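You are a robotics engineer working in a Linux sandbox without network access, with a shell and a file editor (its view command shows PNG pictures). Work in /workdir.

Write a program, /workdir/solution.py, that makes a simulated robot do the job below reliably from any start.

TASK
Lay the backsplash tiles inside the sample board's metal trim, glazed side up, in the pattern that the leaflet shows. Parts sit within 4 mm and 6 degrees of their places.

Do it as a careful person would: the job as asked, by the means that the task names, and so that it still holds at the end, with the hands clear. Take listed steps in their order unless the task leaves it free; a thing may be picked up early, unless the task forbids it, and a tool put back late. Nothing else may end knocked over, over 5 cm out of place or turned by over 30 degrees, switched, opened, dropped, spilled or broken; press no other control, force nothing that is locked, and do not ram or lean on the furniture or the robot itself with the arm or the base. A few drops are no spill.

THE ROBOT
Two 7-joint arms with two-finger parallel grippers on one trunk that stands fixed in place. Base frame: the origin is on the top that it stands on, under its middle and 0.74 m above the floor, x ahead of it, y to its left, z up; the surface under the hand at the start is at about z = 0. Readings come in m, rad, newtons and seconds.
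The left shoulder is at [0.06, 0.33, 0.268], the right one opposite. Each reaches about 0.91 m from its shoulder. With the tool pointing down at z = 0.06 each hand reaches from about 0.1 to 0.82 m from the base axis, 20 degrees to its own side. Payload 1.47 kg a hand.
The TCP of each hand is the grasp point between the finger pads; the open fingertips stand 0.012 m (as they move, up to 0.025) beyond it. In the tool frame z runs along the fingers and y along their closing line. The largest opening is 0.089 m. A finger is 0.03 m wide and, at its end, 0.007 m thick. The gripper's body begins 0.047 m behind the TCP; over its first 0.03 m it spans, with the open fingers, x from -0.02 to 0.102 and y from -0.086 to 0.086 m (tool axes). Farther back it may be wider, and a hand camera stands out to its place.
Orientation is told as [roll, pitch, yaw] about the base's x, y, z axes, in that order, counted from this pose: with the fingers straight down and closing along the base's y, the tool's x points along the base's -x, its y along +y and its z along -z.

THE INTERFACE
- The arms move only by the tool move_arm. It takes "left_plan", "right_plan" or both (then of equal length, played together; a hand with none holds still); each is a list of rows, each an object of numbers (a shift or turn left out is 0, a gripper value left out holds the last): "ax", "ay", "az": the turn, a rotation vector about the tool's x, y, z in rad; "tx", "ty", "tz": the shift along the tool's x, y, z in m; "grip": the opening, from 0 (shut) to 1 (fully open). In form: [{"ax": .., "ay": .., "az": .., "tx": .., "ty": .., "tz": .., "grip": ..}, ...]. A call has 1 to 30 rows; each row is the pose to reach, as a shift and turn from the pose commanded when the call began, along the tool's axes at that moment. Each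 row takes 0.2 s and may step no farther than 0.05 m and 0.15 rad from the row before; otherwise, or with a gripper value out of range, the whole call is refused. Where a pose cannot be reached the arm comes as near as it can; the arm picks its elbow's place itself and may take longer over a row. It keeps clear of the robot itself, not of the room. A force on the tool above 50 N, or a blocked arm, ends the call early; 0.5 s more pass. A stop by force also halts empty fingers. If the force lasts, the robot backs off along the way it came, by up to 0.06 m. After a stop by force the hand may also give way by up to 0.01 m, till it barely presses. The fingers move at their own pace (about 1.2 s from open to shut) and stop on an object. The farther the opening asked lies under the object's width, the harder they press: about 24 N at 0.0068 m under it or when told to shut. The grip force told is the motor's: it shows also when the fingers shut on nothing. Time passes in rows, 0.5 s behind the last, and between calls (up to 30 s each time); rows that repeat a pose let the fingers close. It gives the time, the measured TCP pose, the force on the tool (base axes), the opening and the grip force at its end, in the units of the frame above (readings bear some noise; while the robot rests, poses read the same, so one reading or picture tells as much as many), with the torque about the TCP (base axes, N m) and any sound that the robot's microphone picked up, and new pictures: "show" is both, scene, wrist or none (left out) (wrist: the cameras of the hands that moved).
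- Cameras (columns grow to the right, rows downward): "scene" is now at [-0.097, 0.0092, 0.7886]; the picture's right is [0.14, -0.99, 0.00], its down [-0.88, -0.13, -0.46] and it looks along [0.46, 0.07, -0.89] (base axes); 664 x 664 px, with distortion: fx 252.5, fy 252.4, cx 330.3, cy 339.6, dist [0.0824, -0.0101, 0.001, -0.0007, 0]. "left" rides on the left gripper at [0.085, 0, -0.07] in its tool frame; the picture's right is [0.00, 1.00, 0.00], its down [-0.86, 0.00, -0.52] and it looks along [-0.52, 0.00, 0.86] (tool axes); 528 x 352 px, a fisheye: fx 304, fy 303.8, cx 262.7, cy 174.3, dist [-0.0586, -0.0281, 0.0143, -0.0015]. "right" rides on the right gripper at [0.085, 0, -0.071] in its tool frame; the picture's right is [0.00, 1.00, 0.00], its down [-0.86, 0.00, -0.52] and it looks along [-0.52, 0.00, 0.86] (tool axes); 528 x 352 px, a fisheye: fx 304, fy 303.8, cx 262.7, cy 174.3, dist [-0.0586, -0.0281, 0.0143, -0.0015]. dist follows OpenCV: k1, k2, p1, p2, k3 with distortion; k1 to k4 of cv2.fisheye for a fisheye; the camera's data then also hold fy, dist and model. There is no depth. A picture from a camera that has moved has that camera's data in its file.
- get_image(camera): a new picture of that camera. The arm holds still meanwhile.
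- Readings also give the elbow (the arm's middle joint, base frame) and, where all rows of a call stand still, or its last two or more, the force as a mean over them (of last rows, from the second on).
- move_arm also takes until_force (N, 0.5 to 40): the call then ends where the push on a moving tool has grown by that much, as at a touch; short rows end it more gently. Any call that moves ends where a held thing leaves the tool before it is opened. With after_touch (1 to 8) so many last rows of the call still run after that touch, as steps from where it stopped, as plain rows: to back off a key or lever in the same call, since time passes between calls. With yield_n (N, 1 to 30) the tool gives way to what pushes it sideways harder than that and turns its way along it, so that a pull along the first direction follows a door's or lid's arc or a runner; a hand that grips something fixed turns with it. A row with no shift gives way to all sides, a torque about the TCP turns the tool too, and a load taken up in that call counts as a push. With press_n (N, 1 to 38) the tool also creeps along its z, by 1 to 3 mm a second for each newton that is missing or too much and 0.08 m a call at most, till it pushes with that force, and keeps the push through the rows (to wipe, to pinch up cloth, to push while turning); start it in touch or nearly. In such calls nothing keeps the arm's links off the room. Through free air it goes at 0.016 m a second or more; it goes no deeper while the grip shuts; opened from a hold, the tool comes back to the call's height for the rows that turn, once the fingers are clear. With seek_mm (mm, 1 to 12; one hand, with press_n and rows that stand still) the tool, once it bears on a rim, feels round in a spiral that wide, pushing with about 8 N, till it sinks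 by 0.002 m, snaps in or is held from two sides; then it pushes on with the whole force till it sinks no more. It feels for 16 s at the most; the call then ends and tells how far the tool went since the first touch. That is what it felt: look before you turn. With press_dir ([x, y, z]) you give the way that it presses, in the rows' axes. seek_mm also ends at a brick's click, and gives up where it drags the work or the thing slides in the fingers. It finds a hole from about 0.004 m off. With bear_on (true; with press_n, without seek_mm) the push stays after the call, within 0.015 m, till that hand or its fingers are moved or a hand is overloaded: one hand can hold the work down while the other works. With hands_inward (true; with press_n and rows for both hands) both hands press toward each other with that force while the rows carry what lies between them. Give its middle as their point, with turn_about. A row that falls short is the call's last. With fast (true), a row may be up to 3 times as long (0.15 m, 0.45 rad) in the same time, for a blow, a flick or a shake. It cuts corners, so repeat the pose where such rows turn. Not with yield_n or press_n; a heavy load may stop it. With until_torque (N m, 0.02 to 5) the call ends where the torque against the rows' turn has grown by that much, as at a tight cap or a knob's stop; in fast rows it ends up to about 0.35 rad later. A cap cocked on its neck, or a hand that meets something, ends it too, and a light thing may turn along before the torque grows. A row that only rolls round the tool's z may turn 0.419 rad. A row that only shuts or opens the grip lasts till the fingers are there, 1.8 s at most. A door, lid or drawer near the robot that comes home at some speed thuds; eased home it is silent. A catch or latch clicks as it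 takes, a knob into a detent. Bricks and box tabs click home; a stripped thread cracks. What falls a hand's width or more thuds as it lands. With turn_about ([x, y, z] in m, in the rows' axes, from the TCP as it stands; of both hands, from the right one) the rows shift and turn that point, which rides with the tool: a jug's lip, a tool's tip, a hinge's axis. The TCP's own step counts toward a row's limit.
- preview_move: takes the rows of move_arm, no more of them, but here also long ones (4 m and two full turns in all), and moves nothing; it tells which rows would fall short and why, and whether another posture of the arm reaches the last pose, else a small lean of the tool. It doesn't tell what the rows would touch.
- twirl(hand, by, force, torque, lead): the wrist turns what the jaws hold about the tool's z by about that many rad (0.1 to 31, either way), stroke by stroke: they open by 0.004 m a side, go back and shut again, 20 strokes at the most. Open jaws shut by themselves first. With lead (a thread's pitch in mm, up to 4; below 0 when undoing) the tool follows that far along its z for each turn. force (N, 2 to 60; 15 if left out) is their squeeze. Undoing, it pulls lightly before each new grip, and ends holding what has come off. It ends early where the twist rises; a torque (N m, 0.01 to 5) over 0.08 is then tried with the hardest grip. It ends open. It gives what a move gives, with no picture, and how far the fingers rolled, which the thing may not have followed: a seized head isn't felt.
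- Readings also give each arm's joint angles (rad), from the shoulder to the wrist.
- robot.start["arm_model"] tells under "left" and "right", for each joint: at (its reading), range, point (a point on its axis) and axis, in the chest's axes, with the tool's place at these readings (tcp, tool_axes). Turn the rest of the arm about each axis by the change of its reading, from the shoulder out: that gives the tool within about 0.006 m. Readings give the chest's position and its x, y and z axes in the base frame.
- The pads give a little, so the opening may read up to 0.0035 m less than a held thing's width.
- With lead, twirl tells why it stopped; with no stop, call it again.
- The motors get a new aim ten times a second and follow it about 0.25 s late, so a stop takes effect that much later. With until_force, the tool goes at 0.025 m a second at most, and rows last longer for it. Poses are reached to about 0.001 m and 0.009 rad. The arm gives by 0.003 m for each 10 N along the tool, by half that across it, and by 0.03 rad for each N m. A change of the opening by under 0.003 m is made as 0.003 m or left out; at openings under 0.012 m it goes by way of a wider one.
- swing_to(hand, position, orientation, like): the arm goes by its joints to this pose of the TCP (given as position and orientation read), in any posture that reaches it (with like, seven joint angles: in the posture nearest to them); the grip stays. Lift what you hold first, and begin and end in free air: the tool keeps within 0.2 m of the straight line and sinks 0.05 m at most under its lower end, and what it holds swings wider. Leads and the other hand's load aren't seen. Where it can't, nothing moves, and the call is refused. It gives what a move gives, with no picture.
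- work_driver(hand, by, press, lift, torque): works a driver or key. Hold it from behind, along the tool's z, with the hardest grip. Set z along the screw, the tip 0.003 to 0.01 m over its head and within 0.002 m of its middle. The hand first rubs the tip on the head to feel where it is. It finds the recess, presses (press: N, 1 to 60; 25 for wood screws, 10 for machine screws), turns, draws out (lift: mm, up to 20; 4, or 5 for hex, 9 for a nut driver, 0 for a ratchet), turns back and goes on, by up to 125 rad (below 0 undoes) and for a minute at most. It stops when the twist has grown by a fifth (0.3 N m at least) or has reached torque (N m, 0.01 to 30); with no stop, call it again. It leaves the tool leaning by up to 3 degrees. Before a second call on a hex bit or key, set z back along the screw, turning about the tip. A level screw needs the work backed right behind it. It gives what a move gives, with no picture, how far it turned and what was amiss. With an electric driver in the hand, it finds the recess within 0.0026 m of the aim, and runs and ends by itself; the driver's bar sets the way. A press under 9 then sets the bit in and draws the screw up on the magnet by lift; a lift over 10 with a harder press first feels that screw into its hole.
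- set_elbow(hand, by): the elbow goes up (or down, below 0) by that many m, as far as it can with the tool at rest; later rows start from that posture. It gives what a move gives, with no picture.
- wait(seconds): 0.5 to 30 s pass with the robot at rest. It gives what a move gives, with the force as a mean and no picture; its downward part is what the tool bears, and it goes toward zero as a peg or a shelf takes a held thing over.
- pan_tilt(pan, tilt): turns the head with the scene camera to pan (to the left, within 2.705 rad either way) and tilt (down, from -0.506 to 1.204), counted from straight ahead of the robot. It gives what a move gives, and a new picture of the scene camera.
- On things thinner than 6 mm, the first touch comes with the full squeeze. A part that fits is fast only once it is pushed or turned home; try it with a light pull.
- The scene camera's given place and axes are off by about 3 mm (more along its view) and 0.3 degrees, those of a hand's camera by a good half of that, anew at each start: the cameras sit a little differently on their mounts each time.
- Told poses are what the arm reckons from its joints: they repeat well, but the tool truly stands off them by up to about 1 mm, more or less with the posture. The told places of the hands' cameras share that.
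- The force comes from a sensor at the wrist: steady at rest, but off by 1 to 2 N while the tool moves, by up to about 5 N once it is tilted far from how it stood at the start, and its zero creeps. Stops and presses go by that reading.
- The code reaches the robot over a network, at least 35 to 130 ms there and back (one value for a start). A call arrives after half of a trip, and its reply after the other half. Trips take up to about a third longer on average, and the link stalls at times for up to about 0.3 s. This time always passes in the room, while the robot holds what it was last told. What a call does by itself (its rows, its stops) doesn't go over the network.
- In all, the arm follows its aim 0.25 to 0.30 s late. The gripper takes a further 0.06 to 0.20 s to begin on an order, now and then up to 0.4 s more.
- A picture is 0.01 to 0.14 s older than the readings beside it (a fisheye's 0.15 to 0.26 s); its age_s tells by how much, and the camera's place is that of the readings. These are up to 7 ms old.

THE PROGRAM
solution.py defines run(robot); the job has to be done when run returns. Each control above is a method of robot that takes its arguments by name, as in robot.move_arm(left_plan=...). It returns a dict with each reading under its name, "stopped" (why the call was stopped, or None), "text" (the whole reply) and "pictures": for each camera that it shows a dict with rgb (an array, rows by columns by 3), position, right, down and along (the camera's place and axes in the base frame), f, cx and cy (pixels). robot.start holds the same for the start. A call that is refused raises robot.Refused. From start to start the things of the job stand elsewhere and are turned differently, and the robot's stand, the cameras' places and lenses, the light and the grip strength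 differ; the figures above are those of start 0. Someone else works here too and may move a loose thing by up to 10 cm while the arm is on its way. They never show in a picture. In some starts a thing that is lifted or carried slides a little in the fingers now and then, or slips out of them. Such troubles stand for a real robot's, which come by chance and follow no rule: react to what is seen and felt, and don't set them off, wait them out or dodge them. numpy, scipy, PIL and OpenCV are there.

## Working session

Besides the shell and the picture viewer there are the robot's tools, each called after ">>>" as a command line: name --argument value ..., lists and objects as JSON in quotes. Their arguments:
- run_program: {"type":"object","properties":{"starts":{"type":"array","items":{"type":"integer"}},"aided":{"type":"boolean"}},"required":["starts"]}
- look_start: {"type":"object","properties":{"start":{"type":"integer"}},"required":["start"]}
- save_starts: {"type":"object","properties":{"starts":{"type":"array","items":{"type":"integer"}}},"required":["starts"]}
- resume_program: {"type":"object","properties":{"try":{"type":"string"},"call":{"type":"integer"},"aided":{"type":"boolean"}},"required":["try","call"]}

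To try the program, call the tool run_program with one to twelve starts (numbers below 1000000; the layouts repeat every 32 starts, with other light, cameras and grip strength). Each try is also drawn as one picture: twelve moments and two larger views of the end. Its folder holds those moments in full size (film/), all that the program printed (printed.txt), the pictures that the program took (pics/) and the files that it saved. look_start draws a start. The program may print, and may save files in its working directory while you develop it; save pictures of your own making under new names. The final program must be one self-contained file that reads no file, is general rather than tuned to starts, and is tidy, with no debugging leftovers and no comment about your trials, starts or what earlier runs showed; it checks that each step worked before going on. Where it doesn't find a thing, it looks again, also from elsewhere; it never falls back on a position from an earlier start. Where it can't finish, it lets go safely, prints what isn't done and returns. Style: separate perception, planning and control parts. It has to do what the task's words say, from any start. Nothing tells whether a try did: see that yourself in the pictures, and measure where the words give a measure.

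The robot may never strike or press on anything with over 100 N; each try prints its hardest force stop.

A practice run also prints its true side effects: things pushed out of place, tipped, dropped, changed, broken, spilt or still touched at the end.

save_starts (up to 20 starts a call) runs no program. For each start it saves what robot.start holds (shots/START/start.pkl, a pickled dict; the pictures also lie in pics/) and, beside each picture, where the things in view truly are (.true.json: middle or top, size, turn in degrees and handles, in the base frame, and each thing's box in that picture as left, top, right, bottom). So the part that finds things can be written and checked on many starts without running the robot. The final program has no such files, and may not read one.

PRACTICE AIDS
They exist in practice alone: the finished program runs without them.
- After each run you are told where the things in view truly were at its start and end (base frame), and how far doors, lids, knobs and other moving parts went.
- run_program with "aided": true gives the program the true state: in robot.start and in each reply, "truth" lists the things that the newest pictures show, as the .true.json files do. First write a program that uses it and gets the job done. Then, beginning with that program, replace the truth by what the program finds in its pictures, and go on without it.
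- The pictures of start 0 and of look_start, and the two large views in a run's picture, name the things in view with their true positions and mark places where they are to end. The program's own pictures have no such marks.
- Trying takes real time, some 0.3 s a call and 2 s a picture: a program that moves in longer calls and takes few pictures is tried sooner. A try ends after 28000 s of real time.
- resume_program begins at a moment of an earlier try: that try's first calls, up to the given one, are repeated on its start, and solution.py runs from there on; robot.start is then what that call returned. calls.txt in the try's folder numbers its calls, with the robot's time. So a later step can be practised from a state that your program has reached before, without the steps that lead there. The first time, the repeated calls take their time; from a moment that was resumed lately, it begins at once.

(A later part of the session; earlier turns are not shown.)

```bash
cd /workdir; cat dev/p2b_find.py dev/p2c_close.py
```

```text
# ----------------------------------------------------------------------------
# Perception: finding the board, the leaflet and the tiles
# ----------------------------------------------------------------------------

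LEAST_QUALITY = 0.45


def ramp(value, start, end):
    return np.clip((value - start) / (end - start), 0, 1)


def likeness(kind, colour):
    """How much colours look like a kind of tile, or like the board, from 0 to 1."""
    light, red, blue = np.moveaxis(colour, -1, 0)
    plain = ramp(red, -0.35, -0.25) * ramp(blue, 0.02, 0.1) * ramp(blue, 0.5, 0.35)
    if kind == "green":
        return ramp(red, -0.12, -0.3) * ramp(blue, 0.25, 0.1)
    if kind == "yellow":
        return ramp(blue, -0.12, -0.4) * ramp(red, -0.22, -0.08)
    if kind == "liner":
        return np.maximum(ramp(light, -0.25, -0.7) * ramp(np.hypot(red, blue - 0.1), 0.4, 0.28),
                          0.6 * plain * ramp(light, 0.15, -0.15))
    if kind == "white":
        return plain * ramp(light, -0.15, 0.5)
    if kind == "flower":
        return ramp(blue, 0.2, 0.38) * ramp(red, -0.08, -0.18)
    return ramp(np.hypot(red, blue), 0.05, 0.12)


def wood_colour(view):
    """The colour of the bare table in this view."""
    colour, seen = view.colours(at_height(area_points(box(0.1, -0.55, 0.55, 0.55), 0.01), 0.0))
    colour = colour[seen] + view.wood
    return np.median(colour[colour[:, 2] < np.percentile(colour[:, 2], 60)], axis=0)


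class Chart:
    """The colours on a rectangle in the xy plane of a frame, as one view shows them."""

    def __init__(self, view, plane, area, cell):
        low, high = area.min(axis=0), area.max(axis=0)
        self.cell = cell
        self.points = np.moveaxis(np.mgrid[low[0]:high[0]:cell, low[1]:high[1]:cell], 0, -1)
        flat_points = np.dstack([self.points, np.zeros(self.points.shape[:2])])
        self.colour, self.seen = view.colours(apply(plane, flat_points))

    def peaks(self, scores, apart, count, least):
        size = 2 * int(apart / self.cell) + 1
        cells = np.argwhere((scores == cv2.dilate(scores, np.ones((size, size)))) & (scores > least))
        return sorted(map(tuple, cells), key=lambda cell: -scores[cell])[:count]

    def blobs(self, kind, outline, symmetry, count, least=0.2):
        """Where an outline holds more of a kind's colour than its surroundings: x, y and yaw, best first."""
        seen = self.seen.astype(np.float32)
        like = likeness(kind, self.colour).astype(np.float32) * seen + 0.3 * (1 - seen)
        margin = 3.5 * self.cell
        half = int((np.linalg.norm(outline, axis=1).max() + margin) / self.cell) + 1
        offsets = np.moveaxis(np.mgrid[-half:half + 1, -half:half + 1], 0, -1) * self.cell
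        yaws = np.arange(0, 2 * np.pi / symmetry, 2.6 / half)
        scores = []
        for yaw in yaws:
            out = outside_by(footprint(flat(0, 0, 0, yaw), outline), offsets)
            inside = (out < 0) & (out > (-0.009 if kind == "flower" else -0.03))
            around = (out > 0.5 * self.cell) & (out < margin)
            scores.append(cv2.filter2D(like, -1, (inside / inside.sum() - around / around.sum()).astype(np.float32)))
        best, which = np.max(scores, axis=0), np.argmax(scores, axis=0)
        return [(*self.points[cell], yaws[which[cell]]) for cell in self.peaks(best, 0.02, count, least)]


def planar(shift, turn, height=0.0, tilt=0.0):
    """Sizes for the six parameters of a pose on the table."""
    return [shift, shift, height, tilt, tilt, turn]


def board_yaws(pose):
    """The board's pose, and the one with its label on the other side of the same plate."""
    return pose, pose @ flat(0, PLATE[:, 1].min() + PLATE[:, 1].max(), 0, np.pi)


def find_board(views, blockers=()):
    middle = PLATE.mean(axis=0)
    fits = []
    for view in views:
        for x, y, yaw in Chart(view, flat(0, 0, PLATE_TOP), SEARCHED, 0.006).blobs("board", PLATE - middle, 2, 3, 0.3):
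            for pose in board_yaws(flat(x, y, 0, yaw) @ flat(*-middle)):
                fitter = EdgeFitter([view], BOARD_EDGES, pose, planar(0.01, 0.1), blockers)
                fit = fitter.search(planar(0.012, 0.06)).refine()
                if np.isnan(fit.support[8:12]).sum() <= 1:
                    fits.append((np.nanmean(fit.support[:16]) + label_contrast(view, fit.pose), fit.pose))
    score, pose = max(fits, key=lambda fit: fit[0], default=(0, None))
    return pose if score > 0.5 else None


def label_contrast(view, board):
    """How much yellower the label's place is than the rim across from it."""
    blues = []
    for y in (LABEL[:, 1].mean(), (TRIM_OUTSIDE[:, 1].max() + PLATE[:, 1].max()) / 2):
        colour, seen = view.colours(apply(board, [(x, y, PLATE_TOP) for x in np.linspace(-0.07, 0.07, 15)]))
        blues.append(np.median(colour[seen, 2]) if seen.any() else np.nan)
    return float(np.clip(np.nan_to_num(blues[1] - blues[0]), -0.15, 0.15))


def plan_picture(cell):
    """The finished board as the leaflet prints it from above."""
    shades = {"green": (-0.6, -0.4, -0.1), "yellow": (-0.2, 0.3, -0.7), "liner": (-1.2, -0.05, 0.1),
              "white": (0.0, -0.05, 0.05), "flower": (-0.4, -0.25, 0.4)}
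    points = np.moveaxis(np.mgrid[-0.185:0.185:cell, -0.12:0.12:cell], 0, -1)
    picture = np.zeros((*points.shape[:2], 3), np.float32) + np.float32((0.15, -0.05, 0.1))
    picture[outside_by(PLATE, points) < 0] = (-0.7, -0.05, 0.1)
    for slot in PATTERN:
        picture[outside_by(footprint(slot_pose(slot), KINDS[slot.kind].outline), points) < 0.0005] = shades[slot.kind]
    return cv2.GaussianBlur(picture, (0, 0), 0.8)


def find_leaflet(view):
    """Finds the leaflet by its plan, which has to show the pattern that is going to be laid."""
    cell = 0.002
    plan = plan_picture(cell / LEAFLET_PLAN_SCALE)
    plan_at = apply(SHEET, (*LEAFLET_PLAN_AT, 0.0))
    fits = []
    for yaw in np.radians([-90, -75, -105]):
        plane = flat(0.55, 0, 0, yaw) @ SHEET
        chart = Chart(view, plane, box(-0.6, -0.2, 0.6, 0.3), cell)
        scores = cv2.matchTemplate(chart.colour, plan, cv2.TM_CCOEFF_NORMED)
        for row, column in chart.peaks(scores, 0.04, 2, 0.5):
            ray = apply(plane, (*chart.points[row + plan.shape[0] // 2, column + plan.shape[1] // 2], 0)) - view.origin
            point = view.origin + ray * (plan_at[2] - view.origin[2]) / ray[2]
            fitter = EdgeFitter([view], LEAFLET_EDGES, flat(*point[:2], 0, yaw) @ flat(*-plan_at[:2]), planar(0.02, 0.2))
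            fit = fitter.search(planar(0.025, 0.14)).refine()
            fits.append((fit.quality + scores[row, column], shifted(fit.pose, point - apply(fit.pose, plan_at))))
    score, pose = max(fits, key=lambda fit: fit[0], default=(0, None))
    return pose if score > 1.0 else None


def find_table(view):
    """The table's outline: the searched area, cut off at both sides where the wood ends."""
    chart = Chart(view, np.eye(4), box(0.3, SEARCHED[0, 1], 0.7, SEARCHED[2, 1]), 0.005)
    wooden = ((0.55 - likeness("board", chart.colour)) * chart.seen).sum(axis=0)
    ys = chart.points[0, :, 1]
    right, left = (ys[outward][np.cumsum(wooden[outward]).argmax()]
                   for outward in (np.flatnonzero(ys < -0.35)[::-1], np.flatnonzero(ys > 0.35)))
    return box(SEARCHED[0, 0], right, SEARCHED[2, 0], left)


def glaze_mark(view, kind, pose):
    """From 0 to 1, how well the place of a tile's face is seen and has its colour."""
    outline = KINDS[kind].outline
    points = area_points(inset(outline, 0.003), 0.004)
    if kind == "flower":
        points = points[outside_by(outline, points) > -0.009]
    colour, seen = view.colours(apply(pose, at_height(points, 0.0)))
    if seen.mean() < 0.4:
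        return 0.0
    return float(ramp(np.percentile(likeness(kind, colour[seen]), 65), 0.0, 0.3) * (0.7 + 0.3 * seen.mean()))


def judge_tile(view, kind, fit):
    """The fitted tile with a mark from 0 to 1 for its edges and its colour together."""
    edges = np.fmax.reduce(fit.support.reshape(-1, 4)[:2])
    unseen = np.isnan(edges).sum()
    if unseen > 1:
        return Tile(kind, fit.pose, 0.0)
    mark = (np.nanmean(edges) + np.nanmin(edges)) / 2 * glaze_mark(view, kind, fit.pose)
    return Tile(kind, fit.pose, float(mark * 0.8 ** unseen))


def resting_pose(kind, pose, supports):
    """How a tile over this place lies on what is under it."""
    outline = inset(KINDS[kind].outline, 0.0007)
    place = flat(*pose[:2, 3], 0, yaw_of(pose))
    points = np.vstack([rim_points(outline, 0.002), area_points(outline, 0.006)])
    heights = np.zeros(len(points))
    for solid in supports:
        heights = np.maximum(heights, solid.top * (outside_by(solid.outline, footprint(place, points)) < 0))
    if np.ptp(heights) < 0.001:
        return shifted(place, (0, 0, heights.max() + THICKNESS))
    slope_x, slope_y, level = linprog([*KINDS[kind].middle, 1], -at_height(points, 1.0), -heights,
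                                      bounds=[(-0.6, 0.6), (-0.6, 0.6), (0, 1)]).x
    return place @ frame((0, 0, level + THICKNESS), (np.arctan(slope_y), -np.arctan(slope_x), 0))


def locate_tile(view, kind, guess, supports, shift=0.006, turn=0.1):
    """Fits a tile near a guess, in each way that it could lie there."""
    near = [solid for solid in supports if gap_between(Tile(kind, guess).outline, solid.outline) < 0.006]
    rests = []
    for offset in 0.0035 * np.array([(0, 0), *disc((0, 0), 1.0)[::2]])[:7 if near else 1]:
        rest = resting_pose(kind, shifted(guess, (*offset, 0)), near)
        if all(abs(rest[2, 3] - other[2, 3]) > 0.002 or np.linalg.norm(turn_between(rest, other)) > 0.05
               for other in rests):
            rests.append(rest)
    tiles = []
    for rest in rests:
        ray = guess[:3, 3] - view.origin
        start = frame(view.origin + ray * (rest[2, 3] - view.origin[2]) / ray[2], rest[:3, :3])
        leaning = tilt_of(rest) > 0.02
        fitter = EdgeFitter([view], tile_edges(kind), start, planar(0.01, 0.2, 0.001 * leaning, 0.02 * leaning))
        tile = judge_tile(view, kind, fitter.search(planar(shift, turn)).refine())
        tile.quality *= 0.9 if leaning else 1.0
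        tiles.append(tile)
    return max(tiles, key=lambda tile: tile.quality)


def spot_tiles(view, kinds, area, scene, also_on_board):
    """Candidates for loose tiles of these kinds within an area."""
    supports = Scene(scene.board, scene.leaflet, scene.table, scene.feet, [], scene.laid).supports()
    plate = footprint(scene.board, PLATE)
    found = []
    for height in (THICKNESS, LAID_TOP + 0.005)[:1 + also_on_board]:
        chart = Chart(view, flat(0, 0, height), area, 0.003)
        for kind in kinds:
            outline, symmetry = KINDS[kind].outline, KINDS[kind].symmetry
            for x, y, yaw in chart.blobs(kind, outline, symmetry, 10 if kind == "white" else 5):
                point, guess = np.array([x, y]), flat(x, y, height, yaw)
                off_plate = outside_by(plate, point)
                if (off_plate < 0.01 if height == THICKNESS else off_plate > 0.04) or any(
                        outside_by(solid.outline, point) < 0 for solid in scene.uprights()):
                    continue
                if not any(tile.kind == kind and distance(tile.pose, guess) < 0.012 for tile in scene.laid_tiles()):
                    found.append(locate_tile(view, kind, guess, supports if also_on_board else [],
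                                             0.006, 0.2 if kind == "flower" else 0.1))
    return found


def choose_tiles(candidates, wanted, known=()):
    """The best candidates that aren't each other or a known tile, no more of each kind than wanted."""
    chosen = []
    for tile in sorted(candidates, key=lambda tile: -tile.quality):
        same = any(gap_between(tile.outline, other.outline) < -0.012 and abs(tile.top - other.top) < 0.007
                   or tile.kind == other.kind and distance(tile.pose, other.pose) < 0.02
                   for other in [*chosen, *known])
        if tile.quality > LEAST_QUALITY and not same and sum(t.kind == tile.kind for t in chosen) < wanted[tile.kind]:
            chosen.append(tile)
    return chosen


# ----------------------------------------------------------------------------
# Perception: measuring at close range
# ----------------------------------------------------------------------------

MOUNT_PLAY = [0.002] * 3 + [0.003] * 3


def calibrate_hand(views, board):
    """The board's pose and a hand camera's true mount, from views with different turns of the hand."""
    fits = []
    for pose in board_yaws(board):
        rough = EdgeFitter(views[:1], BOARD_EDGES, pose, planar(0.01, 0.05)).search(planar(0.014, 0.03)).refine()
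        fitter = EdgeFitter(views, BOARD_EDGES, rough.pose, planar(0.01, 0.05, 0.0003, 0.0005) + MOUNT_PLAY)
        fits.append(fitter.refine((6, 4, 2.5, 1.5, 1.0, 0.7)))
    return max(fits, key=lambda fit: fit.quality)


def calibrate_head(view, board):
    """The head camera's true mount, from the board at its known place."""
    fitter = EdgeFitter([view], BOARD_EDGES, board, [0] * 6 + [0.003] * 3 + [0.004] * 3)
    return fitter.search([0] * 6 + [0.012, 0.012]).refine().mount


def levelled(pose, z, about=(0.0, 0.0)):
    """The level pose at a height that agrees with this one at a point of its own."""
    return flat(*apply(pose, (*about, 0))[:2], z, yaw_of(pose)) @ flat(-about[0], -about[1])


def refit_board(view, scene, about, others=(), landmarks=False):
    """The board's pose as this view shows it around one of its points, or None if it isn't there.

    "others" are tiles that hide some of it. With "landmarks" the bright laid tiles count as part of it.
    """
    hiding = [tile.corners for tile in others]
    faces = [edge._replace(weight=0.6) for slot, pose in scene.laid.items() if landmarks and PATTERN[slot].kind != "liner"
             for edge in face_edges(PATTERN[slot].kind, 1, pose)]

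    def fitter(shift, turn):
        return EdgeFitter([view], BOARD_EDGES, scene.board, planar(shift, turn, 0.0005, 0.002),
                          hiding + [tile.corners for tile in scene.laid_tiles()]).add([view], faces, hiding)

    fit = fitter(0.0006, 0.002).refine((2.5, 1.5, 1.0, 0.7))
    if fit.quality < 0.6:
        wider = fitter(0.005, 0.03).search(planar(0.008, 0.03)).refine()
        fit = wider if wider.quality > fit.quality + 0.1 else fit
    return levelled(fit.pose, 0.0, about) if fit.quality > 0.42 else None


def refit_laid(view, scene, slot, shift=0.003):
    """A laid tile's pose on the board as this view shows it, or None if it isn't seen there."""
    kind, pose = PATTERN[slot].kind, scene.laid[slot]
    if kind != "liner":
        fitter = EdgeFitter([view], face_edges(kind, 1), scene.board @ pose, planar(0.002, 0.04))
        tile = judge_tile(view, kind, fitter.search(planar(shift, 12 * shift)).refine())
        return inverse(scene.board) @ tile.pose if tile.quality > 0.35 else None
    # A liner is as dark as the joints: only a side that borders on the bare board tells where it lies.
    bare = [edge for edge in face_edges(kind, -1)[1::2]
            if all(outside_by(outline, apply(pose, (edge.start + edge.end) / 2 - 0.008 * edge.inward)) > 0
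                   for outline in scene.laid_outlines(slot))]
    if bare:
        fitter = EdgeFitter([view], bare, scene.board @ pose, (0.002, 0, 0, 0, 0, 0.02))
        fit = fitter.search((shift, 0, 0, 0, 0, 8 * shift)).refine()
        pose = inverse(scene.board) @ fit.pose if fit.quality > 0.4 else None
    return pose if pose is not None and glaze_mark(view, kind, scene.board @ pose) > 0.5 else None


def refit_held(view, kind, expected):
    """The pose of the tile between the fingers, where it can slide and tip, or None if it isn't seen."""
    edges = tile_edges(kind)
    firm = EdgeFitter([view], edges, expected, (0.0007, 0.003, 0, 0, 0, 0.006)).search((0, 0.004)).refine()
    fitter = EdgeFitter([view], edges, expected, (0.0007, 0.01, 0.003, 0.08, 0, 0.006))
    slid = fitter.search((0, 0.014, 0.005, 0.2)).refine()
    best = slid if slid.quality > firm.quality + 0.08 else firm
    return best.pose if best.quality > 0.45 else None
```

```bash
cd /workdir; cat dev/p3a_paths.py dev/p3b_steps.py
```

```text
# ----------------------------------------------------------------------------
# Planning: reach and paths
# ----------------------------------------------------------------------------

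NEAREST = 0.205
FARTHEST = 0.76
WRIST_RANGE = 2.85
TRAVEL_HEIGHT = 0.10
STAGING_RADIUS = 0.23

# Points on the outside of the gripper's body, its camera and the wrist, in the tool's frame.
HAND = np.vstack([at_height(rim_points(outline, 0.025), z) for outline, z in (
    (box(-0.02, -0.086, 0.02, 0.086), -0.047), (box(0.02, -0.025, 0.104, 0.025), -0.047),
    (box(-0.02, -0.05, 0.02, 0.05), 0.0), (box(-0.045, -0.06, 0.11, 0.06), -0.1),
    (disc((0, 0), 0.065), -0.16), (disc((0, 0), 0.075), -0.22))])


class Chain:
    """An arm's kinematic chain."""

    def __init__(self, model, chest):
        self.angles = np.array(model["at"])
        self.points = np.vstack([model["point"], model["tcp"]]) + chest
        self.axes = np.array(model["axis"])
        self.base = self.points[0, :2]
        self.shoulder = np.append(self.base, self.points[1, 2])
        self.side = np.sign(self.base[1])
        self.housing = -0.055 * self.side * self.axes[1]

    def bones(self, angles):
        """The line through the arm's foot, its joints, the shoulder's housing and the TCP."""
        moved, line = np.eye(4), [np.append(self.base, 0.0)]
        for point, axis, change in zip(self.points, self.axes, np.asarray(angles) - self.angles):
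            line.append(apply(moved, point + (self.housing if len(line) == 2 else 0)))
            moved = moved @ frame(point, axis / np.linalg.norm(axis) * change) @ frame(-point)
        return np.array(line + [apply(moved, self.points[-1])])

    def swivel(self, angles):
        """How far the elbow is turned from its highest place, about the line from the shoulder to the wrist."""
        bones = self.bones(angles)
        wrist, elbow = bones[6] - self.shoulder, bones[4] - self.shoulder
        aside = np.cross((0, 0, 1.0), wrist)
        upward = np.cross(wrist, aside) / np.linalg.norm(wrist)
        return float(np.arctan2(elbow @ aside, elbow @ upward))

    def polar(self, point):
        x, y = point[:2] - self.base
        return float(np.hypot(x, y)), float(np.arctan2(y, x))

    def spin(self, tool):
        """How far the wrist is turned from where the camera faces away from the arm's foot."""
        return wrap(heading_and_lean(tool)[0] - self.polar(tool[:3, 3])[1])

    def pose_at(self, radius, bearing, z, spin=0.0):
        x, y = self.base + radius * np.array([np.cos(bearing), np.sin(bearing)])
        return hand_pose((x, y, z), bearing + spin)

    def pose_over(self, point, z, spin=0.0):
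        return self.pose_at(*self.polar(point), z, spin)

    def plain_posture(self, tool):
        sense = np.sign(self.axes[0, 2])
        return [float(sense * self.polar(tool[:3, 3])[1]), 0.0, 0.0, 1.8, 0.0, 1.3, float(-sense * self.spin(tool))]

    def reaches(self, tool, margin=0.0):
        radius = self.polar(tool[:3, 3])[0]
        return NEAREST + margin < radius < FARTHEST - margin and abs(self.spin(tool)) < WRIST_RANGE

    @property
    def rest(self):
        return self.pose_at(0.30, 0.6 * self.side, 0.33)

    def crossing(self, start, goal, bend=0.0):
        """A path that keeps off the arm's foot, and the wrist off its limit. "bend" draws it inward."""
        least = min(0.225, self.polar(start[:3, 3])[0], self.polar(goal[:3, 3])[0])
        poses = []
        for share in np.linspace(0, 1, 17)[1:]:
            point = start[:3, 3] + share * (goal[:3, 3] - start[:3, 3])
            radius, bearing = self.polar(point)
            radius = max(least, radius - bend * np.sin(np.pi * share) ** 0.5)
            spin = self.spin(start) + share * (self.spin(goal) - self.spin(start))
            lean = heading_and_lean(start)[1] * (1 - share) + heading_and_lean(goal)[1] * share
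            poses.append(hand_pose(self.pose_at(radius, bearing, point[2])[:3, 3], bearing + spin, lean))
        return poses


def raised(pose, z):
    return shifted(pose, (0, 0, max(0.0, z - pose[2, 3])))


def hand_room(scene, tool):
    """How far the hand keeps from the leaflet, the mast and what stands beyond the table's sides."""
    points = apply(tool, HAND)
    x, y, z = apply(inverse(scene.leaflet), points).T
    leaflet = np.max([z * np.sin(LEAFLET_LEAN) - y * np.cos(LEAFLET_LEAN), np.abs(x) - LEAFLET_WIDTH / 2,
                      z - LEAFLET_LENGTH * np.cos(LEAFLET_LEAN), y - LEAFLET_DEPTH], axis=0)
    mast = np.hypot(*points[:, :2].T) - MAST_RADIUS
    beyond = 0.15 - outside_by(scene.table, points)
    return float(min(leaflet.min(), mast.min(), beyond.min()))


def route(chain, scene, start, goal, height=TRAVEL_HEIGHT):
    """The legs of a free path: up, across and down. None if there is none."""
    def staged(pose, z):
        radius, bearing = chain.polar(pose[:3, 3])
        outward = STAGING_RADIUS - radius if radius < NEAREST - 0.01 else 0.0
        return shifted(raised(pose, z), (outward * np.cos(bearing), outward * np.sin(bearing), 0))

    needed = min(0.02, hand_room(scene, start), hand_room(scene, goal)) - 0.003
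    for z, bend in ((height, 0.0), (height, 0.07), (height, 0.15), (height + 0.1, 0.15), (0.33, 0.1)):
        crossing = chain.crossing(staged(start, z), staged(goal, z), bend)
        if min(hand_room(scene, pose) for pose in crossing) > needed:
            legs = [[raised(start, z)], [staged(start, z), *crossing, raised(goal, z)], [goal]]
            return legs[int(start[2, 3] > z - 0.003):2 + int(goal[2, 3] < z)]
    return None


def lookouts(chain, scene, point, z):
    """Poses from which the hand's camera sees a point of the table well."""
    radius, bearing = chain.polar(point)
    for height in (z, z + 0.07):
        for back, spin in ((0, 0), (0, 1.3), (0, -1.3), (0.03, 2.5), (0.03, -2.5), (0.08, 2.7), (0.08, -2.7)):
            pose = chain.pose_at(np.clip(radius - back, STAGING_RADIUS, FARTHEST - 0.05), bearing, height, spin)
            if hand_room(scene, pose) > 0.015:
                yield pose


def divide(start, legs, step, turn, rest=False):
    """Evenly spaced poses along each leg of a path, no farther apart than the step and the turn."""
    poses = []
    for leg in legs:
        line = [start, *leg]
        lengths = np.cumsum([0.0] + [max(np.linalg.norm(b[:3, 3] - a[:3, 3]) / step,
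                                         np.linalg.norm(turn_between(a, b)) / turn, 1e-9)
                                     for a, b in zip(line, leg)])
        marks = np.linspace(0, lengths[-1], int(lengths[-1]) + 2)[1:]
        for place in np.interp(marks, lengths, np.arange(len(line))):
            index = min(int(place), len(leg) - 1)
            poses.append(blend(line[index], line[index + 1], place - index))
        start = leg[-1]
        poses += [start] * rest
    return poses


# ----------------------------------------------------------------------------
# Planning: grasps, drags and the way into a slot
# ----------------------------------------------------------------------------

# The joints between laid tiles leave no room for a finger, so a tile is held by the top of its
# sides only, and let go when it is in its slot with the fingertips just over its neighbours.
GRIP_DEPTH = 0.0045
FINGER_CLEARANCE = 0.0013
FINGER_WIDTH = 0.030
FINGER_THICKNESS = 0.007
HOVER_HEIGHT = LAID_TOP + THICKNESS + 0.015

# "hold" is the tool's pose in the tile's frame. A step without a slot leaves its tile on the table.
Grasp = namedtuple("Grasp", "hold opening cost")
Carry = namedtuple("Carry", "side tile grasp target slot")
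Drag = namedtuple("Drag", "side tile touch shift slot")


def finger_room(tool, opening, width, solids):
    """How far the open fingers keep from what they go down beside."""
    tips = apply(tool, [(x * FINGER_WIDTH / 2, y * width / 2, tip_reach(width)) for y in (-1, 1) for x in (-1, 1)])
    room = 0.02
    for sign, lowest in zip((-1, 1), tips[:, 2].reshape(2, 2).min(axis=1)):
        for solid in solids:
            if solid.top > lowest - 0.001:
                near, far = sorted(sign * np.array([width / 2, opening / 2 + FINGER_THICKNESS + 0.25 * (solid.top - lowest)]))
                section = at_height(box(-FINGER_WIDTH / 2, near, FINGER_WIDTH / 2, far), tip_reach(width))
                room = min(room, gap_between(apply(tool, section)[::-1, :2], solid.outline))
    return room


def grasps(scene, tile, without, least_room=0.002):
    """The ways to grip a tile across its width where it lies."""
    kind = KINDS[tile.kind]
    solids = [solid for solid in scene.solids(without) if gap_between(tile.outline, solid.outline) < 0.05]
    found = []
    for heading in np.pi / 2 * np.array((1, -1, 0, 2) if kind.symmetry == 4 else (1, -1)):
        for along in kind.grips:
            hold = hand_pose((0, along, tip_reach(kind.width) - GRIP_DEPTH), heading)
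            clear = hand_room(scene, tile.pose @ hold)
            for play in (0.014, 0.008) if clear > 0.004 else ():
                room = finger_room(tile.pose @ hold, kind.width + play, kind.width, solids)
                if room > least_room:
                    cost = (15 * abs(along - kind.grips[0]) + 40 * (0.014 - play) + 60 * max(0, 0.007 - room)
                            + 25 * max(0, 0.02 - clear) + sum(np.allclose(hold, old) for old in tile.holds))
                    found.append(Grasp(hold, kind.width + play, cost))
                    break
    return found


def strain(chain, scene, tool):
    """A cost for working near the limits of an arm's reach, or None beyond them."""
    radius = chain.polar(tool[:3, 3])[0]
    other = np.linalg.norm(tool[:2, 3] - chain.base * [1, -1])
    clear = hand_room(scene, tool)
    if not chain.reaches(tool) or other < 0.16 or clear < 0.004:
        return None
    return (3 * max(0, radius - 0.58) + 15 * max(0, 0.225 - radius) + 10 * max(0, 0.24 - other)
            + 0.6 * max(0, abs(chain.spin(tool)) - 2.2) + 25 * max(0, 0.02 - clear))


def carries(scene, chains, tile, place, slot, without, at_work=None):
    """The ways to carry a tile to a place in one go, each with its cost."""
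    found = []
    for grasp in grasps(scene, tile, without):
        for side, chain in chains.items():
            start = tile.pose @ grasp.hold
            taking = strain(chain, scene, start)
            for target in alike_poses(tile.kind, place) if taking is not None else ():
                goal = shifted(target @ grasp.hold, (0, 0, GRIP_DEPTH))
                putting = strain(chain, scene, goal)
                if putting is not None:
                    effort = distance(start, goal) + 0.08 * abs(chain.spin(goal) - chain.spin(start))
                    cost = grasp.cost + taking + putting + effort + 0.15 * (side != at_work)
                    found.append((cost, Carry(side, tile, grasp, target, slot)))
    return found


def cheapest(options, count):
    return [step for _, step in sorted(options, key=lambda option: option[0])[:count]]


def on_table(scene, outline):
    return outside_by(scene.table, outline).max() < -0.025 and 0.0 < outline[:, 0].min() < outline[:, 0].max() < 0.66


def free_places(scene, tile, near):
    """Poses on the bare table with room around the tile, the nearest first."""
    solids = scene.solids(tile)
    points = area_points(scene.table, 0.03)
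    poses = []
    for yaw in yaw_of(tile.pose) + np.arange(0, 2 * np.pi / KINDS[tile.kind].symmetry, np.pi / 4):
        outline = footprint(flat(0, 0, 0, yaw), KINDS[tile.kind].outline)
        room = np.min([gap_between(outline, solid.outline, points) for solid in solids], axis=0)
        poses += [flat(*point, THICKNESS, yaw) for point in points[room > 0.028] if on_table(scene, outline + point)]
    return sorted(poses, key=lambda pose: distance(pose, near))


def handovers(scene, chains, tile, slot):
    """Carries to a free place from which the tile can be laid with another grip or by the other arm."""
    place = scene.board @ slot_pose(PATTERN[slot])
    if not any(strain(chain, scene, tile.pose @ grasp.hold) is not None
               for grasp in grasps(scene, tile, tile) for chain in chains.values()):
        return
    count = 0
    for spot in free_places(scene, tile, blend(flat(*tile.pose[:2, 3]), place, 0.5))[:400]:
        if distance(spot, tile.pose) < 0.02:
            continue
        onward = [cost for cost, _ in carries(scene, chains, Tile(tile.kind, spot), place, slot, tile)]
        if min(onward, default=9) < 1.3:
            for step in cheapest(carries(scene, chains, tile, spot, None, tile), 1):
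                yield step
                count += 1
        if count >= 4:
            return


def touches(scene, chains, tile, shift, slot=None):
    """Drags of a tile by this shift with the shut fingertips on its face, the hand leaning if it must."""
    kind = KINDS[tile.kind]
    middle = apply(tile.pose, (*kind.middle, 0))
    points = apply(tile.pose, at_height(area_points(inset(kind.outline, 0.008), 0.004), 0.0))
    ahead = np.append(shift, 0) / (np.linalg.norm(shift) + 0.005)
    offsets = points - middle
    swerve = np.linalg.norm(offsets, axis=1) + 2 * np.abs(np.cross(offsets, ahead)[:, 2]) - 0.8 * offsets @ ahead
    options = []
    for side, chain in chains.items():
        radii = np.linalg.norm(points[:, :2] - chain.base, axis=1)
        for least in (0.118, 0.126, 0.14):
            best = np.argmin(swerve + 50 * np.maximum(0, least - radii))
            radius, bearing = chain.polar(points[best])
            lean = 0.0 if radius > NEAREST + 0.01 else min(0.5, 0.1 + 4.5 * (NEAREST + 0.01 - radius))
            for spin in (1.57, -1.57, 0.0):
                tool = hand_pose((0, 0, 0), bearing + spin, lean * np.array([-np.sin(bearing), np.cos(bearing), 0]))
                corner = np.sign(np.round(-tool[2, :2], 2)) * (FINGER_WIDTH / 2, FINGER_THICKNESS)
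                touch = shifted(tool, points[best] - apply(tool, (*corner, tip_reach(0.0))))
                clear = min(hand_room(scene, touch), hand_room(scene, shifted(touch, (*shift, 0))))
                far = max(radius, chain.polar(points[best, :2] + shift)[0])
                if clear > 0.004 and far < FARTHEST and np.linalg.norm(points[best, :2] - chain.base * [1, -1]) > 0.2:
                    cost = swerve[best] + 0.1 * far + 0.02 * (spin == 0) + max(0, 0.02 - clear)
                    options.append((cost, Drag(side, tile, touch, shift, slot)))
    return cheapest(options, 9)


def drags_to_free(scene, chains, tile):
    """Drags that bring a tile to where it can be gripped."""
    bottom = tile.corners[:, 2].min()
    walls = [solid for solid in scene.solids(tile) if solid.top > bottom + 0.003]
    shifts = np.array([length * np.array([np.cos(angle), np.sin(angle)])
                       for length in np.arange(0.02, 0.29, 0.015) for angle in np.arange(24) * np.pi / 12])
    costs = np.linalg.norm(shifts, axis=1)
    for wall in walls:
        now = gap_between(tile.outline, wall.outline)
        gaps = np.min([gap_between(tile.outline, wall.outline, shifts * share) for share in np.linspace(0.1, 1, 10)], 0)
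        movable = wall.top < PLATE_TOP - 0.003
        costs += 6 * np.maximum(0, min(now, 0.015) - gaps) + (0.1 if movable else 9) * (gaps < min(now, 0.004) - 0.001)
    count = 0
    for shift in shifts[np.argsort(costs)][:(costs < 9).sum()]:
        moved = Tile(tile.kind, shifted(tile.pose, (*shift, 0)))
        if not on_table(scene, moved.outline):
            continue
        moved.pose = resting_pose(tile.kind, moved.pose, scene.supports(tile))
        handy = [chain for chain in chains.values() if STAGING_RADIUS < chain.polar(moved.pose[:3, 3])[0] < 0.65]
        near_foot = min(np.linalg.norm(moved.pose[:2, 3] - foot) for foot in scene.feet) < STAGING_RADIUS
        if not near_foot and any(strain(chain, scene, moved.pose @ grasp.hold) is not None and grasp.cost < 0.1
                                 for grasp in grasps(scene, moved, tile, 0.008) for chain in handy):
            yield from touches(scene, chains, tile, shift)
            count += 1
            if count >= 3:
                return


def clearances(scene, slot, shifts):
    """How surely a slot's tile passes the trim, and the laid tiles, at each of these shifts from its place."""
    outline = Tile(PATTERN[slot].kind, slot_pose(PATTERN[slot])).outline
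    return [np.prod([expit(gap_between(outline, other, shifts) / 0.0002)
                     for other in others if gap_between(outline, other) < 0.01], axis=0)
            for others in (TRIM_BARS, scene.laid_outlines(slot))]


def entry_pose(scene, slot, blocked):
    """The pose on the board at which a slot's tile is most likely to go in.

    "blocked" lists the poses at which it came to a stop before. The height of each tells whether it
    met the trim or a tile, and so to which side the measurements may be off.
    """
    place = slot_pose(PATTERN[slot])
    errors = area_points(box(-0.003, -0.003, 0.003, 0.003), 0.0004)
    belief = (1 + (errors ** 2).sum(axis=1) / 0.0015 ** 2) ** -3
    for pose in blocked:
        trim, tiles = clearances(scene, slot, (pose - place)[:2, 3] + errors)
        on_trim = pose[2, 3] - THICKNESS < (TRIM_TOP + LAID_TOP) / 2
        belief *= 0.8 * (tiles * (1 - trim) if on_trim else 1 - tiles) + 0.2 * (1 - trim * tiles) + 1e-4
    shifts = area_points(box(-0.004, -0.004, 0.004, 0.004), 0.0003)
    trim, tiles = clearances(scene, slot, shifts[:, None] + errors)
    chances = (trim * tiles) @ belief / belief.sum()
    return slot_pose(PATTERN[slot], shifts[np.argmax(chances - np.linalg.norm(shifts - PATTERN[slot].snug, axis=1))])


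def seat_pose(slot):
    return slot_pose(PATTERN[slot], PATTERN[slot].snug)


def misplacement(slot, pose):
    """How far a pose on the board is from a slot's place, and by how much it is turned."""
    place = slot_pose(PATTERN[slot])
    return distance(pose, place), abs(wrap(yaw_of(nearest_alike(PATTERN[slot].kind, pose, place)) - yaw_of(place)))


def is_in_place(slot, pose):
    shift, turn = misplacement(slot, pose)
    return shift < 0.0034 and turn < np.radians(4.5)


def next_steps(scene, chains, slot, at_work):
    """Steps that bring a slot nearer to being filled, the preferred ones first."""
    kind = PATTERN[slot].kind
    place = scene.board @ slot_pose(PATTERN[slot])
    strays = [tile for tile in scene.loose if scene.on_board(tile)]
    tiles = [tile for tile in strays if tile.kind == kind] or [tile for tile in scene.loose if tile.kind == kind]
    for tile in strays:
        if tile.kind != kind and gap_between(tile.outline, Tile(kind, place).outline) < 0:
            yield from handovers(scene, chains, tile, [other.kind for other in PATTERN].index(tile.kind))
            yield from drags_to_free(scene, chains, tile)
            return
    slides = []
    for tile in tiles:
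        shift, turn = misplacement(slot, inverse(scene.board) @ tile.pose)
        if shift < 0.03 and turn < 0.12:
            slides += touches(scene, chains, tile, (scene.board @ seat_pose(slot) - tile.pose)[:2, 3], slot)
    if slides and slides[0].tile.drags < 2:
        yield from slides
    yield from cheapest([option for tile in tiles for option in carries(scene, chains, tile, place, slot, tile, at_work)], 8)
    for tile in tiles:
        yield from handovers(scene, chains, tile, slot)
    yield from slides
    for tile in sorted(tiles, key=lambda tile: (tile.drags, -min(np.linalg.norm(tile.pose[:2, 3] - scene.feet, axis=1)))):
        yield from drags_to_free(scene, chains, tile)


def carry_height(scene, tile, hold):
    """The TCP's height at which a held tile passes over all that lies on the table."""
    highest = max(solid.top for solid in scene.supports(tile))
    return max(highest, LAID_TOP) + HOVER_HEIGHT - LAID_TOP + hold[2, 3]


def look_pose(grip):
    """Where the hand stops over a grip, with its fingertips clear of the board, to look."""
    return raised(grip, max(grip[2, 3] + 0.03, LAID_TOP + 0.036))


def whole_path(chain, scene, start, step):
    """All that the hand goes through for a step, or None if there is no free way."""
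    if isinstance(step, Drag):
        there = route(chain, scene, start, step.touch)
        return there and there + [[shifted(step.touch, (*step.shift, 0))]]
    grip = step.tile.pose @ step.grasp.hold
    there = route(chain, scene, start, grip)
    onward = route(chain, scene, grip, shifted(step.target @ step.grasp.hold, (0, 0, GRIP_DEPTH)),
                   carry_height(scene, step.tile, step.grasp.hold))
    return there and onward and there + onward


def lowest_fingertip(tool, opening):
    corners = box(-FINGER_WIDTH / 2, -opening / 2 - FINGER_THICKNESS, FINGER_WIDTH / 2, opening / 2 + FINGER_THICKNESS)
    return float(apply(tool, at_height(corners, tip_reach(opening)))[:, 2].min())


def release_pose(target, held, width):
    """The tool's pose that has the held tile over its target and the fingertips just over the target's face."""
    tool = target @ inverse(held)
    return shifted(tool, (0, 0, max(0.0, target[2, 3] + FINGER_CLEARANCE - lowest_fingertip(tool, width))))
```

```bash
cd /workdir; cat dev/p4a_arm.py; cat dev/x_log.py dev/tr.py dev/ed.py
```

```text
# ----------------------------------------------------------------------------
# Control: one arm
# ----------------------------------------------------------------------------


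class Link:
    """The connection to the robot, with the newest readings."""

    def __init__(self, robot):
        self.robot = robot
        self.readings = dict(robot.start)

    def call(self, name, **arguments):
        reply = getattr(self.robot, name)(**arguments)
        if "left_position" in reply or "right_position" in reply:
            self.readings.update(reply)
        return reply

    def picture(self, camera):
        return self.call("get_image", camera=camera)["pictures"][camera]


class Arm:
    ROW_KEYS = ("tx", "ty", "tz", "ax", "ay", "az")
    ROW_TURN = 0.135

    def __init__(self, link, name):
        self.link, self.name = link, name
        self.chain = Chain(link.readings["arm_model"][name], link.readings["chest position"])
        self.mount = np.eye(4)

    def reading(self, what):
        return self.link.readings[f"{self.name}_{what}"]

    @property
    def pose(self):
        turn = Rotation.from_euler("xyz", self.reading("orientation")).as_matrix()
        return frame(self.reading("position"), turn @ TOOL_DOWN)

    @property
    def opening(self):
        return self.reading("grip_width")

    @property
    def bones(self):
        return self.chain.bones(self.reading("joint angles"))

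    @property
    def is_twisted(self):
        """Whether the shoulder is turning over, so that the elbow can't be raised any more."""
        return abs(self.reading("joint angles")[2]) > 1.3

    @property
    def touches_laid_face(self):
        """Whether the shut fingertips stand as high as the face of a tile that lies flat on the board."""
        return abs(lowest_fingertip(self.pose, 0.0) - LAID_TOP) < 0.002

    def _rows(self, start, poses):
        rows, last = [], np.zeros(3)
        for pose in poses:
            turn = turn_between(start, pose)
            axis = turn / (np.linalg.norm(turn) + 1e-12)
            last = turn + axis * 2 * np.pi * np.round((last - turn) @ axis / (2 * np.pi))
            rows.append(dict(zip(self.ROW_KEYS, map(float, [*apply(inverse(start), pose[:3, 3]), *last]))))
        return rows

    def _send(self, poses, opening=None, **options):
        rows = self._rows(self.pose, poses)
        if opening is not None:
            rows = [dict(row, grip=min(1.0, opening / FULL_OPENING)) for row in rows]
        return self.link.call("move_arm", **{f"{self.name}_plan": rows}, **options)

    def can_follow(self, legs):
        start = hand_pose(self.pose[:3, 3], heading_and_lean(self.pose)[0]) if tilt_of(self.pose) < 0.03 else self.pose
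        poses = divide(start, legs, 0.2, 1.0)
        try:
            reply = self.link.call("preview_move", **{f"{self.name}_plan": self._rows(start, poses)})
        except self.link.robot.Refused:
            return False
        return "every row is in reach" in reply["text"]

    def follow(self, legs, step=0.04, opening=None, **options):
        """Moves along the legs of a path, with a short rest after each. Tells why it stopped, or None."""
        poses = divide(self.pose, legs, step, self.ROW_TURN, rest="until_force" not in options)
        while poses:
            first = divide(self.pose, [poses[:1]], 0.049, 0.149)
            batch, poses = (first + poses[1:])[:30], (first + poses[1:])[30:]
            stopped = self._send(batch, opening, **options)["stopped"]
            if stopped:
                return stopped
            if np.linalg.norm(self.pose[:3, 3] - batch[-1][:3, 3]) > 0.012:
                return "fell short"
        return None

    def go(self, pose, **options):
        return self.follow([[pose]], **options)

    def settle(self, pose, tolerance=0.0004, tries=5):
        """Works off the joints' play with small corrections, unless something holds against them."""
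        force = np.array(self.reading("wrist_force"))
        for _ in range(tries):
            error = inverse(self.pose) @ pose
            turn = np.abs(turn_between(self.pose, pose)) * [0.03, 0.04, 0.07]
            pushing = np.linalg.norm(self.reading("wrist_force") - force) > 3.5
            if pushing or max(np.abs(error[:3, 3]).max(), turn.max()) < tolerance:
                break
            self._send(divide(self.pose, [[pose]], 0.005, 0.05))

    def rub(self, shift, **options):
        """Moves sideways with the fingertips pressed down."""
        self.go(shifted(self.pose, (*shift, 0)), step=0.008, press_n=6, press_dir=(-self.pose[2, :3]).tolist(), **options)

    def feel_round(self):
        """Rubs in a small spiral until what the fingertips press on sinks."""
        self.link.call("move_arm", **{f"{self.name}_plan": [{}] * 3}, press_n=6, seek_mm=4)

    def raise_elbow(self):
        if abs(self.chain.swivel(self.reading("joint angles"))) > 0.3:
            self.link.call("set_elbow", hand=self.name, by=0.4)

    def grip(self, opening):
        self.link.call("move_arm", **{f"{self.name}_plan": [{"grip": min(1.0, opening / FULL_OPENING)}]})

    def swing(self, pose):
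        """Goes to a pose by the joints, in the plain elbow-up posture."""
        orientation = Rotation.from_matrix(pose[:3, :3] @ TOOL_DOWN).as_euler("xyz")
        self.link.call("swing_to", hand=self.name, position=pose[:3, 3].tolist(),
                       orientation=orientation.tolist(), like=self.chain.plain_posture(pose))




# ---- development log (not part of the final program)
import json as _json, time as _time, traceback as _tb
_LOG, _TXT = [], []
def _d(p): return 'None' if p is None else '(%.1f %.1f %.1f | %.2f t%.1f)'%(*(p[:3,3]*1000),np.degrees(yaw_of(p)),np.degrees(tilt_of(p)))
def _f(p): return 'None' if p is None else str((p[:3,3]*1000).round(1))+str(np.degrees(Rotation.from_matrix(p[:3,:3]).as_rotvec()).round(1))
def _say(*a): _TXT.append(' '.join(map(str,a)))
def _fmt(x):
    if isinstance(x,Tile): return f'{x.kind}{_d(x.pose)}q{x.quality:.2f}'
    if isinstance(x,np.ndarray): return _d(x) if x.shape==(4,4) else str(x.round(4))
    if isinstance(x,Arm): return x.name
    if isinstance(x,Carry): return f'Carry {x.side} {_fmt(x.tile)} hold{_d(x.grasp.hold)} o{x.grasp.opening:.3f} c{x.grasp.cost:.2f} to{_d(x.target)} slot {x.slot}'
    if isinstance(x,Drag): return f'Drag {x.side} {_fmt(x.tile)} touch{_d(x.touch)} by {x.shift.round(4)}'
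    if isinstance(x,Fit): return f'Fit{_d(x.pose)} mount {_f(x.mount)} q{x.quality:.2f}'
    if isinstance(x,(View,Scene)): return '.'
    if isinstance(x,(list,tuple)): return '['+', '.join(map(_fmt,x))+']' if not (x and isinstance(x[0],Solid)) else '.'
    return str(x)
_depth=[0]
def _trace(owner,name,args=True):
    f=owner[name] if isinstance(owner,dict) else getattr(owner,name)
    def g(*a,**k):
        shown=' '.join(_fmt(x) for x in a if not isinstance(x,Job)) if args else ''
        if not isinstance(owner,dict): _say(' '*_depth[0]+name,shown)
        _depth[0]+=1
        try: r=f(*a,**k)
        finally: _depth[0]-=1
        if isinstance(owner,dict): _say(' '*_depth[0]+name,shown,'->',_fmt(r))
        elif r is not None: _say(' '*_depth[0]+'->',_fmt(r))
        return r
    if isinstance(owner,dict): owner[name]=g
    else: setattr(owner,name,g)
for _n in 'fill carry drag pick insert seat set_down set_aside lose search peek check_board move_board calibrate feels_laid'.split(): _trace(Job,_n)
for _n in 'calibrate_hand find_board find_leaflet find_table choose_tiles refit_board'.split(): _trace(globals(),_n,False)
for _n in ('refit_held',): _trace(globals(),_n)
_ep=entry_pose
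def entry_pose(sc,slot,bl):
    r=_ep(sc,slot,bl);_say(' '*_depth[0]+'entry',((r-slot_pose(PATTERN[slot]))[:2,3]*1000).round(1),'after',[((b-slot_pose(PATTERN[slot]))[:3,3]*1000).round(1) for b in bl[-1:]]);return r
_rl=refit_laid
def _o(slot,p): return 'None' if p is None else '%.1f,%.1f,%.1f'%(*((p-slot_pose(PATTERN[slot]))[:2,3]*1000),np.degrees(wrap(yaw_of(p)-PATTERN[slot].yaw,np.pi/2)))
def refit_laid(v,sc,slot,sh):
    r=_rl(v,sc,slot,sh);_say(' '*_depth[0]+('laid' if sh>0.002 else 'neighbour'),slot,_o(slot,sc.laid[slot]),'->',_o(slot,r));return r
_update=Job.update
def _upd(self,view,tile,*a,**k):
    b=tile.pose; f=locate_tile(view,tile.kind,tile.pose,self.scene.supports(tile),*(a or (k.get('shift',0.009),k.get('turn',0.12))))
    if f.quality>LEAST_QUALITY: tile.pose=f.pose
    _say(' '*_depth[0]+'update',tile.kind,_d(b),'->',_fmt(f),'on board',_d(inverse(self.scene.board)@f.pose) if self.scene.on_board(f) else '');return f.quality>LEAST_QUALITY
Job.update=_upd
_settle=Arm.settle
def _st(self,pose,*a,**k):
    n=len(_LOG);e=inverse(pose)@self.pose;_settle(self,pose,*a,**k);_say(' '*_depth[0]+'settle',len(_LOG)-n,_f(e),'->',_f(inverse(pose)@self.pose))
Arm.settle=_st
_call=Link.call
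def _lcall(self,name,**k):
    _q=self.readings.get(k.get('hand','')+'_joint angles');_t=self.readings['time_s']
    try: r=_call(self,name,**k)
    except self.robot.Refused as e:
        _LOG.append({'name':name,'refused':str(e)});_say(' '*_depth[0]+f'#{len(_LOG)} REFUSED',name,e);raise
    _LOG.append({'name':name,'args':k,'reply':{a:b for a,b in r.items() if a not in('pictures',)}})
    if name=='preview_move' and 'every row is in reach' not in r['text']: _say(' '*_depth[0]+f'#{len(_LOG)} preview:',r['text'][:300])
    if name in('set_elbow','swing_to'): _say(' '*_depth[0]+f'#{len(_LOG)}',name,k['hand'],_q,'->',r[k['hand']+'_joint angles'],'%.1fs'%(r['time_s']-_t),r['text'][:60].replace('\n',' '))
    if name=='get_image': _say(' '*_depth[0]+f'#{len(_LOG)} picture',k['camera'],'t',self.readings['time_s'])
    if r.get('stopped') or 'press_n' in k or 'sound' in str(r.keys()):
        h='left' if 'left_plan' in k else 'right'
        _say(' '*_depth[0]+f'#{len(_LOG)} stop:',r.get('stopped'),r.get(h+'_position'),'F',r.get(h+'_wrist_force'),'T',r.get(h+'_wrist_torque'),'w',r.get(h+'_grip_width'),[ (a,b) for a,b in r.items() if 'sound' in a])
    return r
Link.call=_lcall
_run=run
def run(robot):
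    np.set_printoptions(suppress=True,linewidth=200)
    try: _run(robot)
    except Exception: print(_tb.format_exc()[-900:])
    finally:
        open('trace.txt','w').write('\n'.join(_TXT)+'\n');_json.dump(_LOG,open('log.json','w'),default=lambda o:np.asarray(o).tolist())
        import pickle as _p; _p.dump(robot.start,open('start.pkl','wb'))
    c=lambda w:sum(l.strip().startswith(w) for l in _TXT)
    print({w:c(w) for w in('carry','drag','set_down','lose','check_board','feels_laid')},'blocked',sum('after [a' in l for l in _TXT),'stops',sum('stop:' in l for l in _TXT))
"""tr.py run_dir [from] [to]: short trace"""
import sys,re,itertools
L=open(sys.argv[1]+'/trace.txt').read().splitlines();out=[]
for l in L:
    s=l.strip()
    if s.startswith(('entry [','neighbour','settle','refit_','insert','seat','pick','-> (','-> [(','-> .','[ 0','[-0','find_','calibrate','-> True')) or ' picture ' in s: continue
    l=re.sub(r'stopped in row.*tool got','touch',l);l=re.sub(r'#\d+ preview: (\w+) hand would fall short:.*?\(row \d+: ([^;]*);.*',r'preview \1 \2',l)
    l=re.sub(r' t0\.0|on board $| o0\.\d+','',l);l=re.sub(r'(carry|drag) \w+ (Carry|Drag)',r'\2',l)
    out.append(l[:170])
out=[(k if (n:=len(list(g)))==1 else f'{k} x{n}') for k,g in itertools.groupby(out)]
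print('\n'.join(out[int(sys.argv[2]) if len(sys.argv)>2 else 0:int(sys.argv[3]) if len(sys.argv)>3 else None]))
def sub(f,a,b):
    s=open(f).read();assert s.count(a)==1,(f,a,s.count(a));open(f,'w').write(s.replace(a,b))
def between(f,a,z,b):
    s=open(f).read();assert s.count(a)==1,(f,a,s.count(a));i=s.index(a);j=s.index(z,i) if z else len(s);open(f,'w').write(s[:i]+b+s[j:])
```

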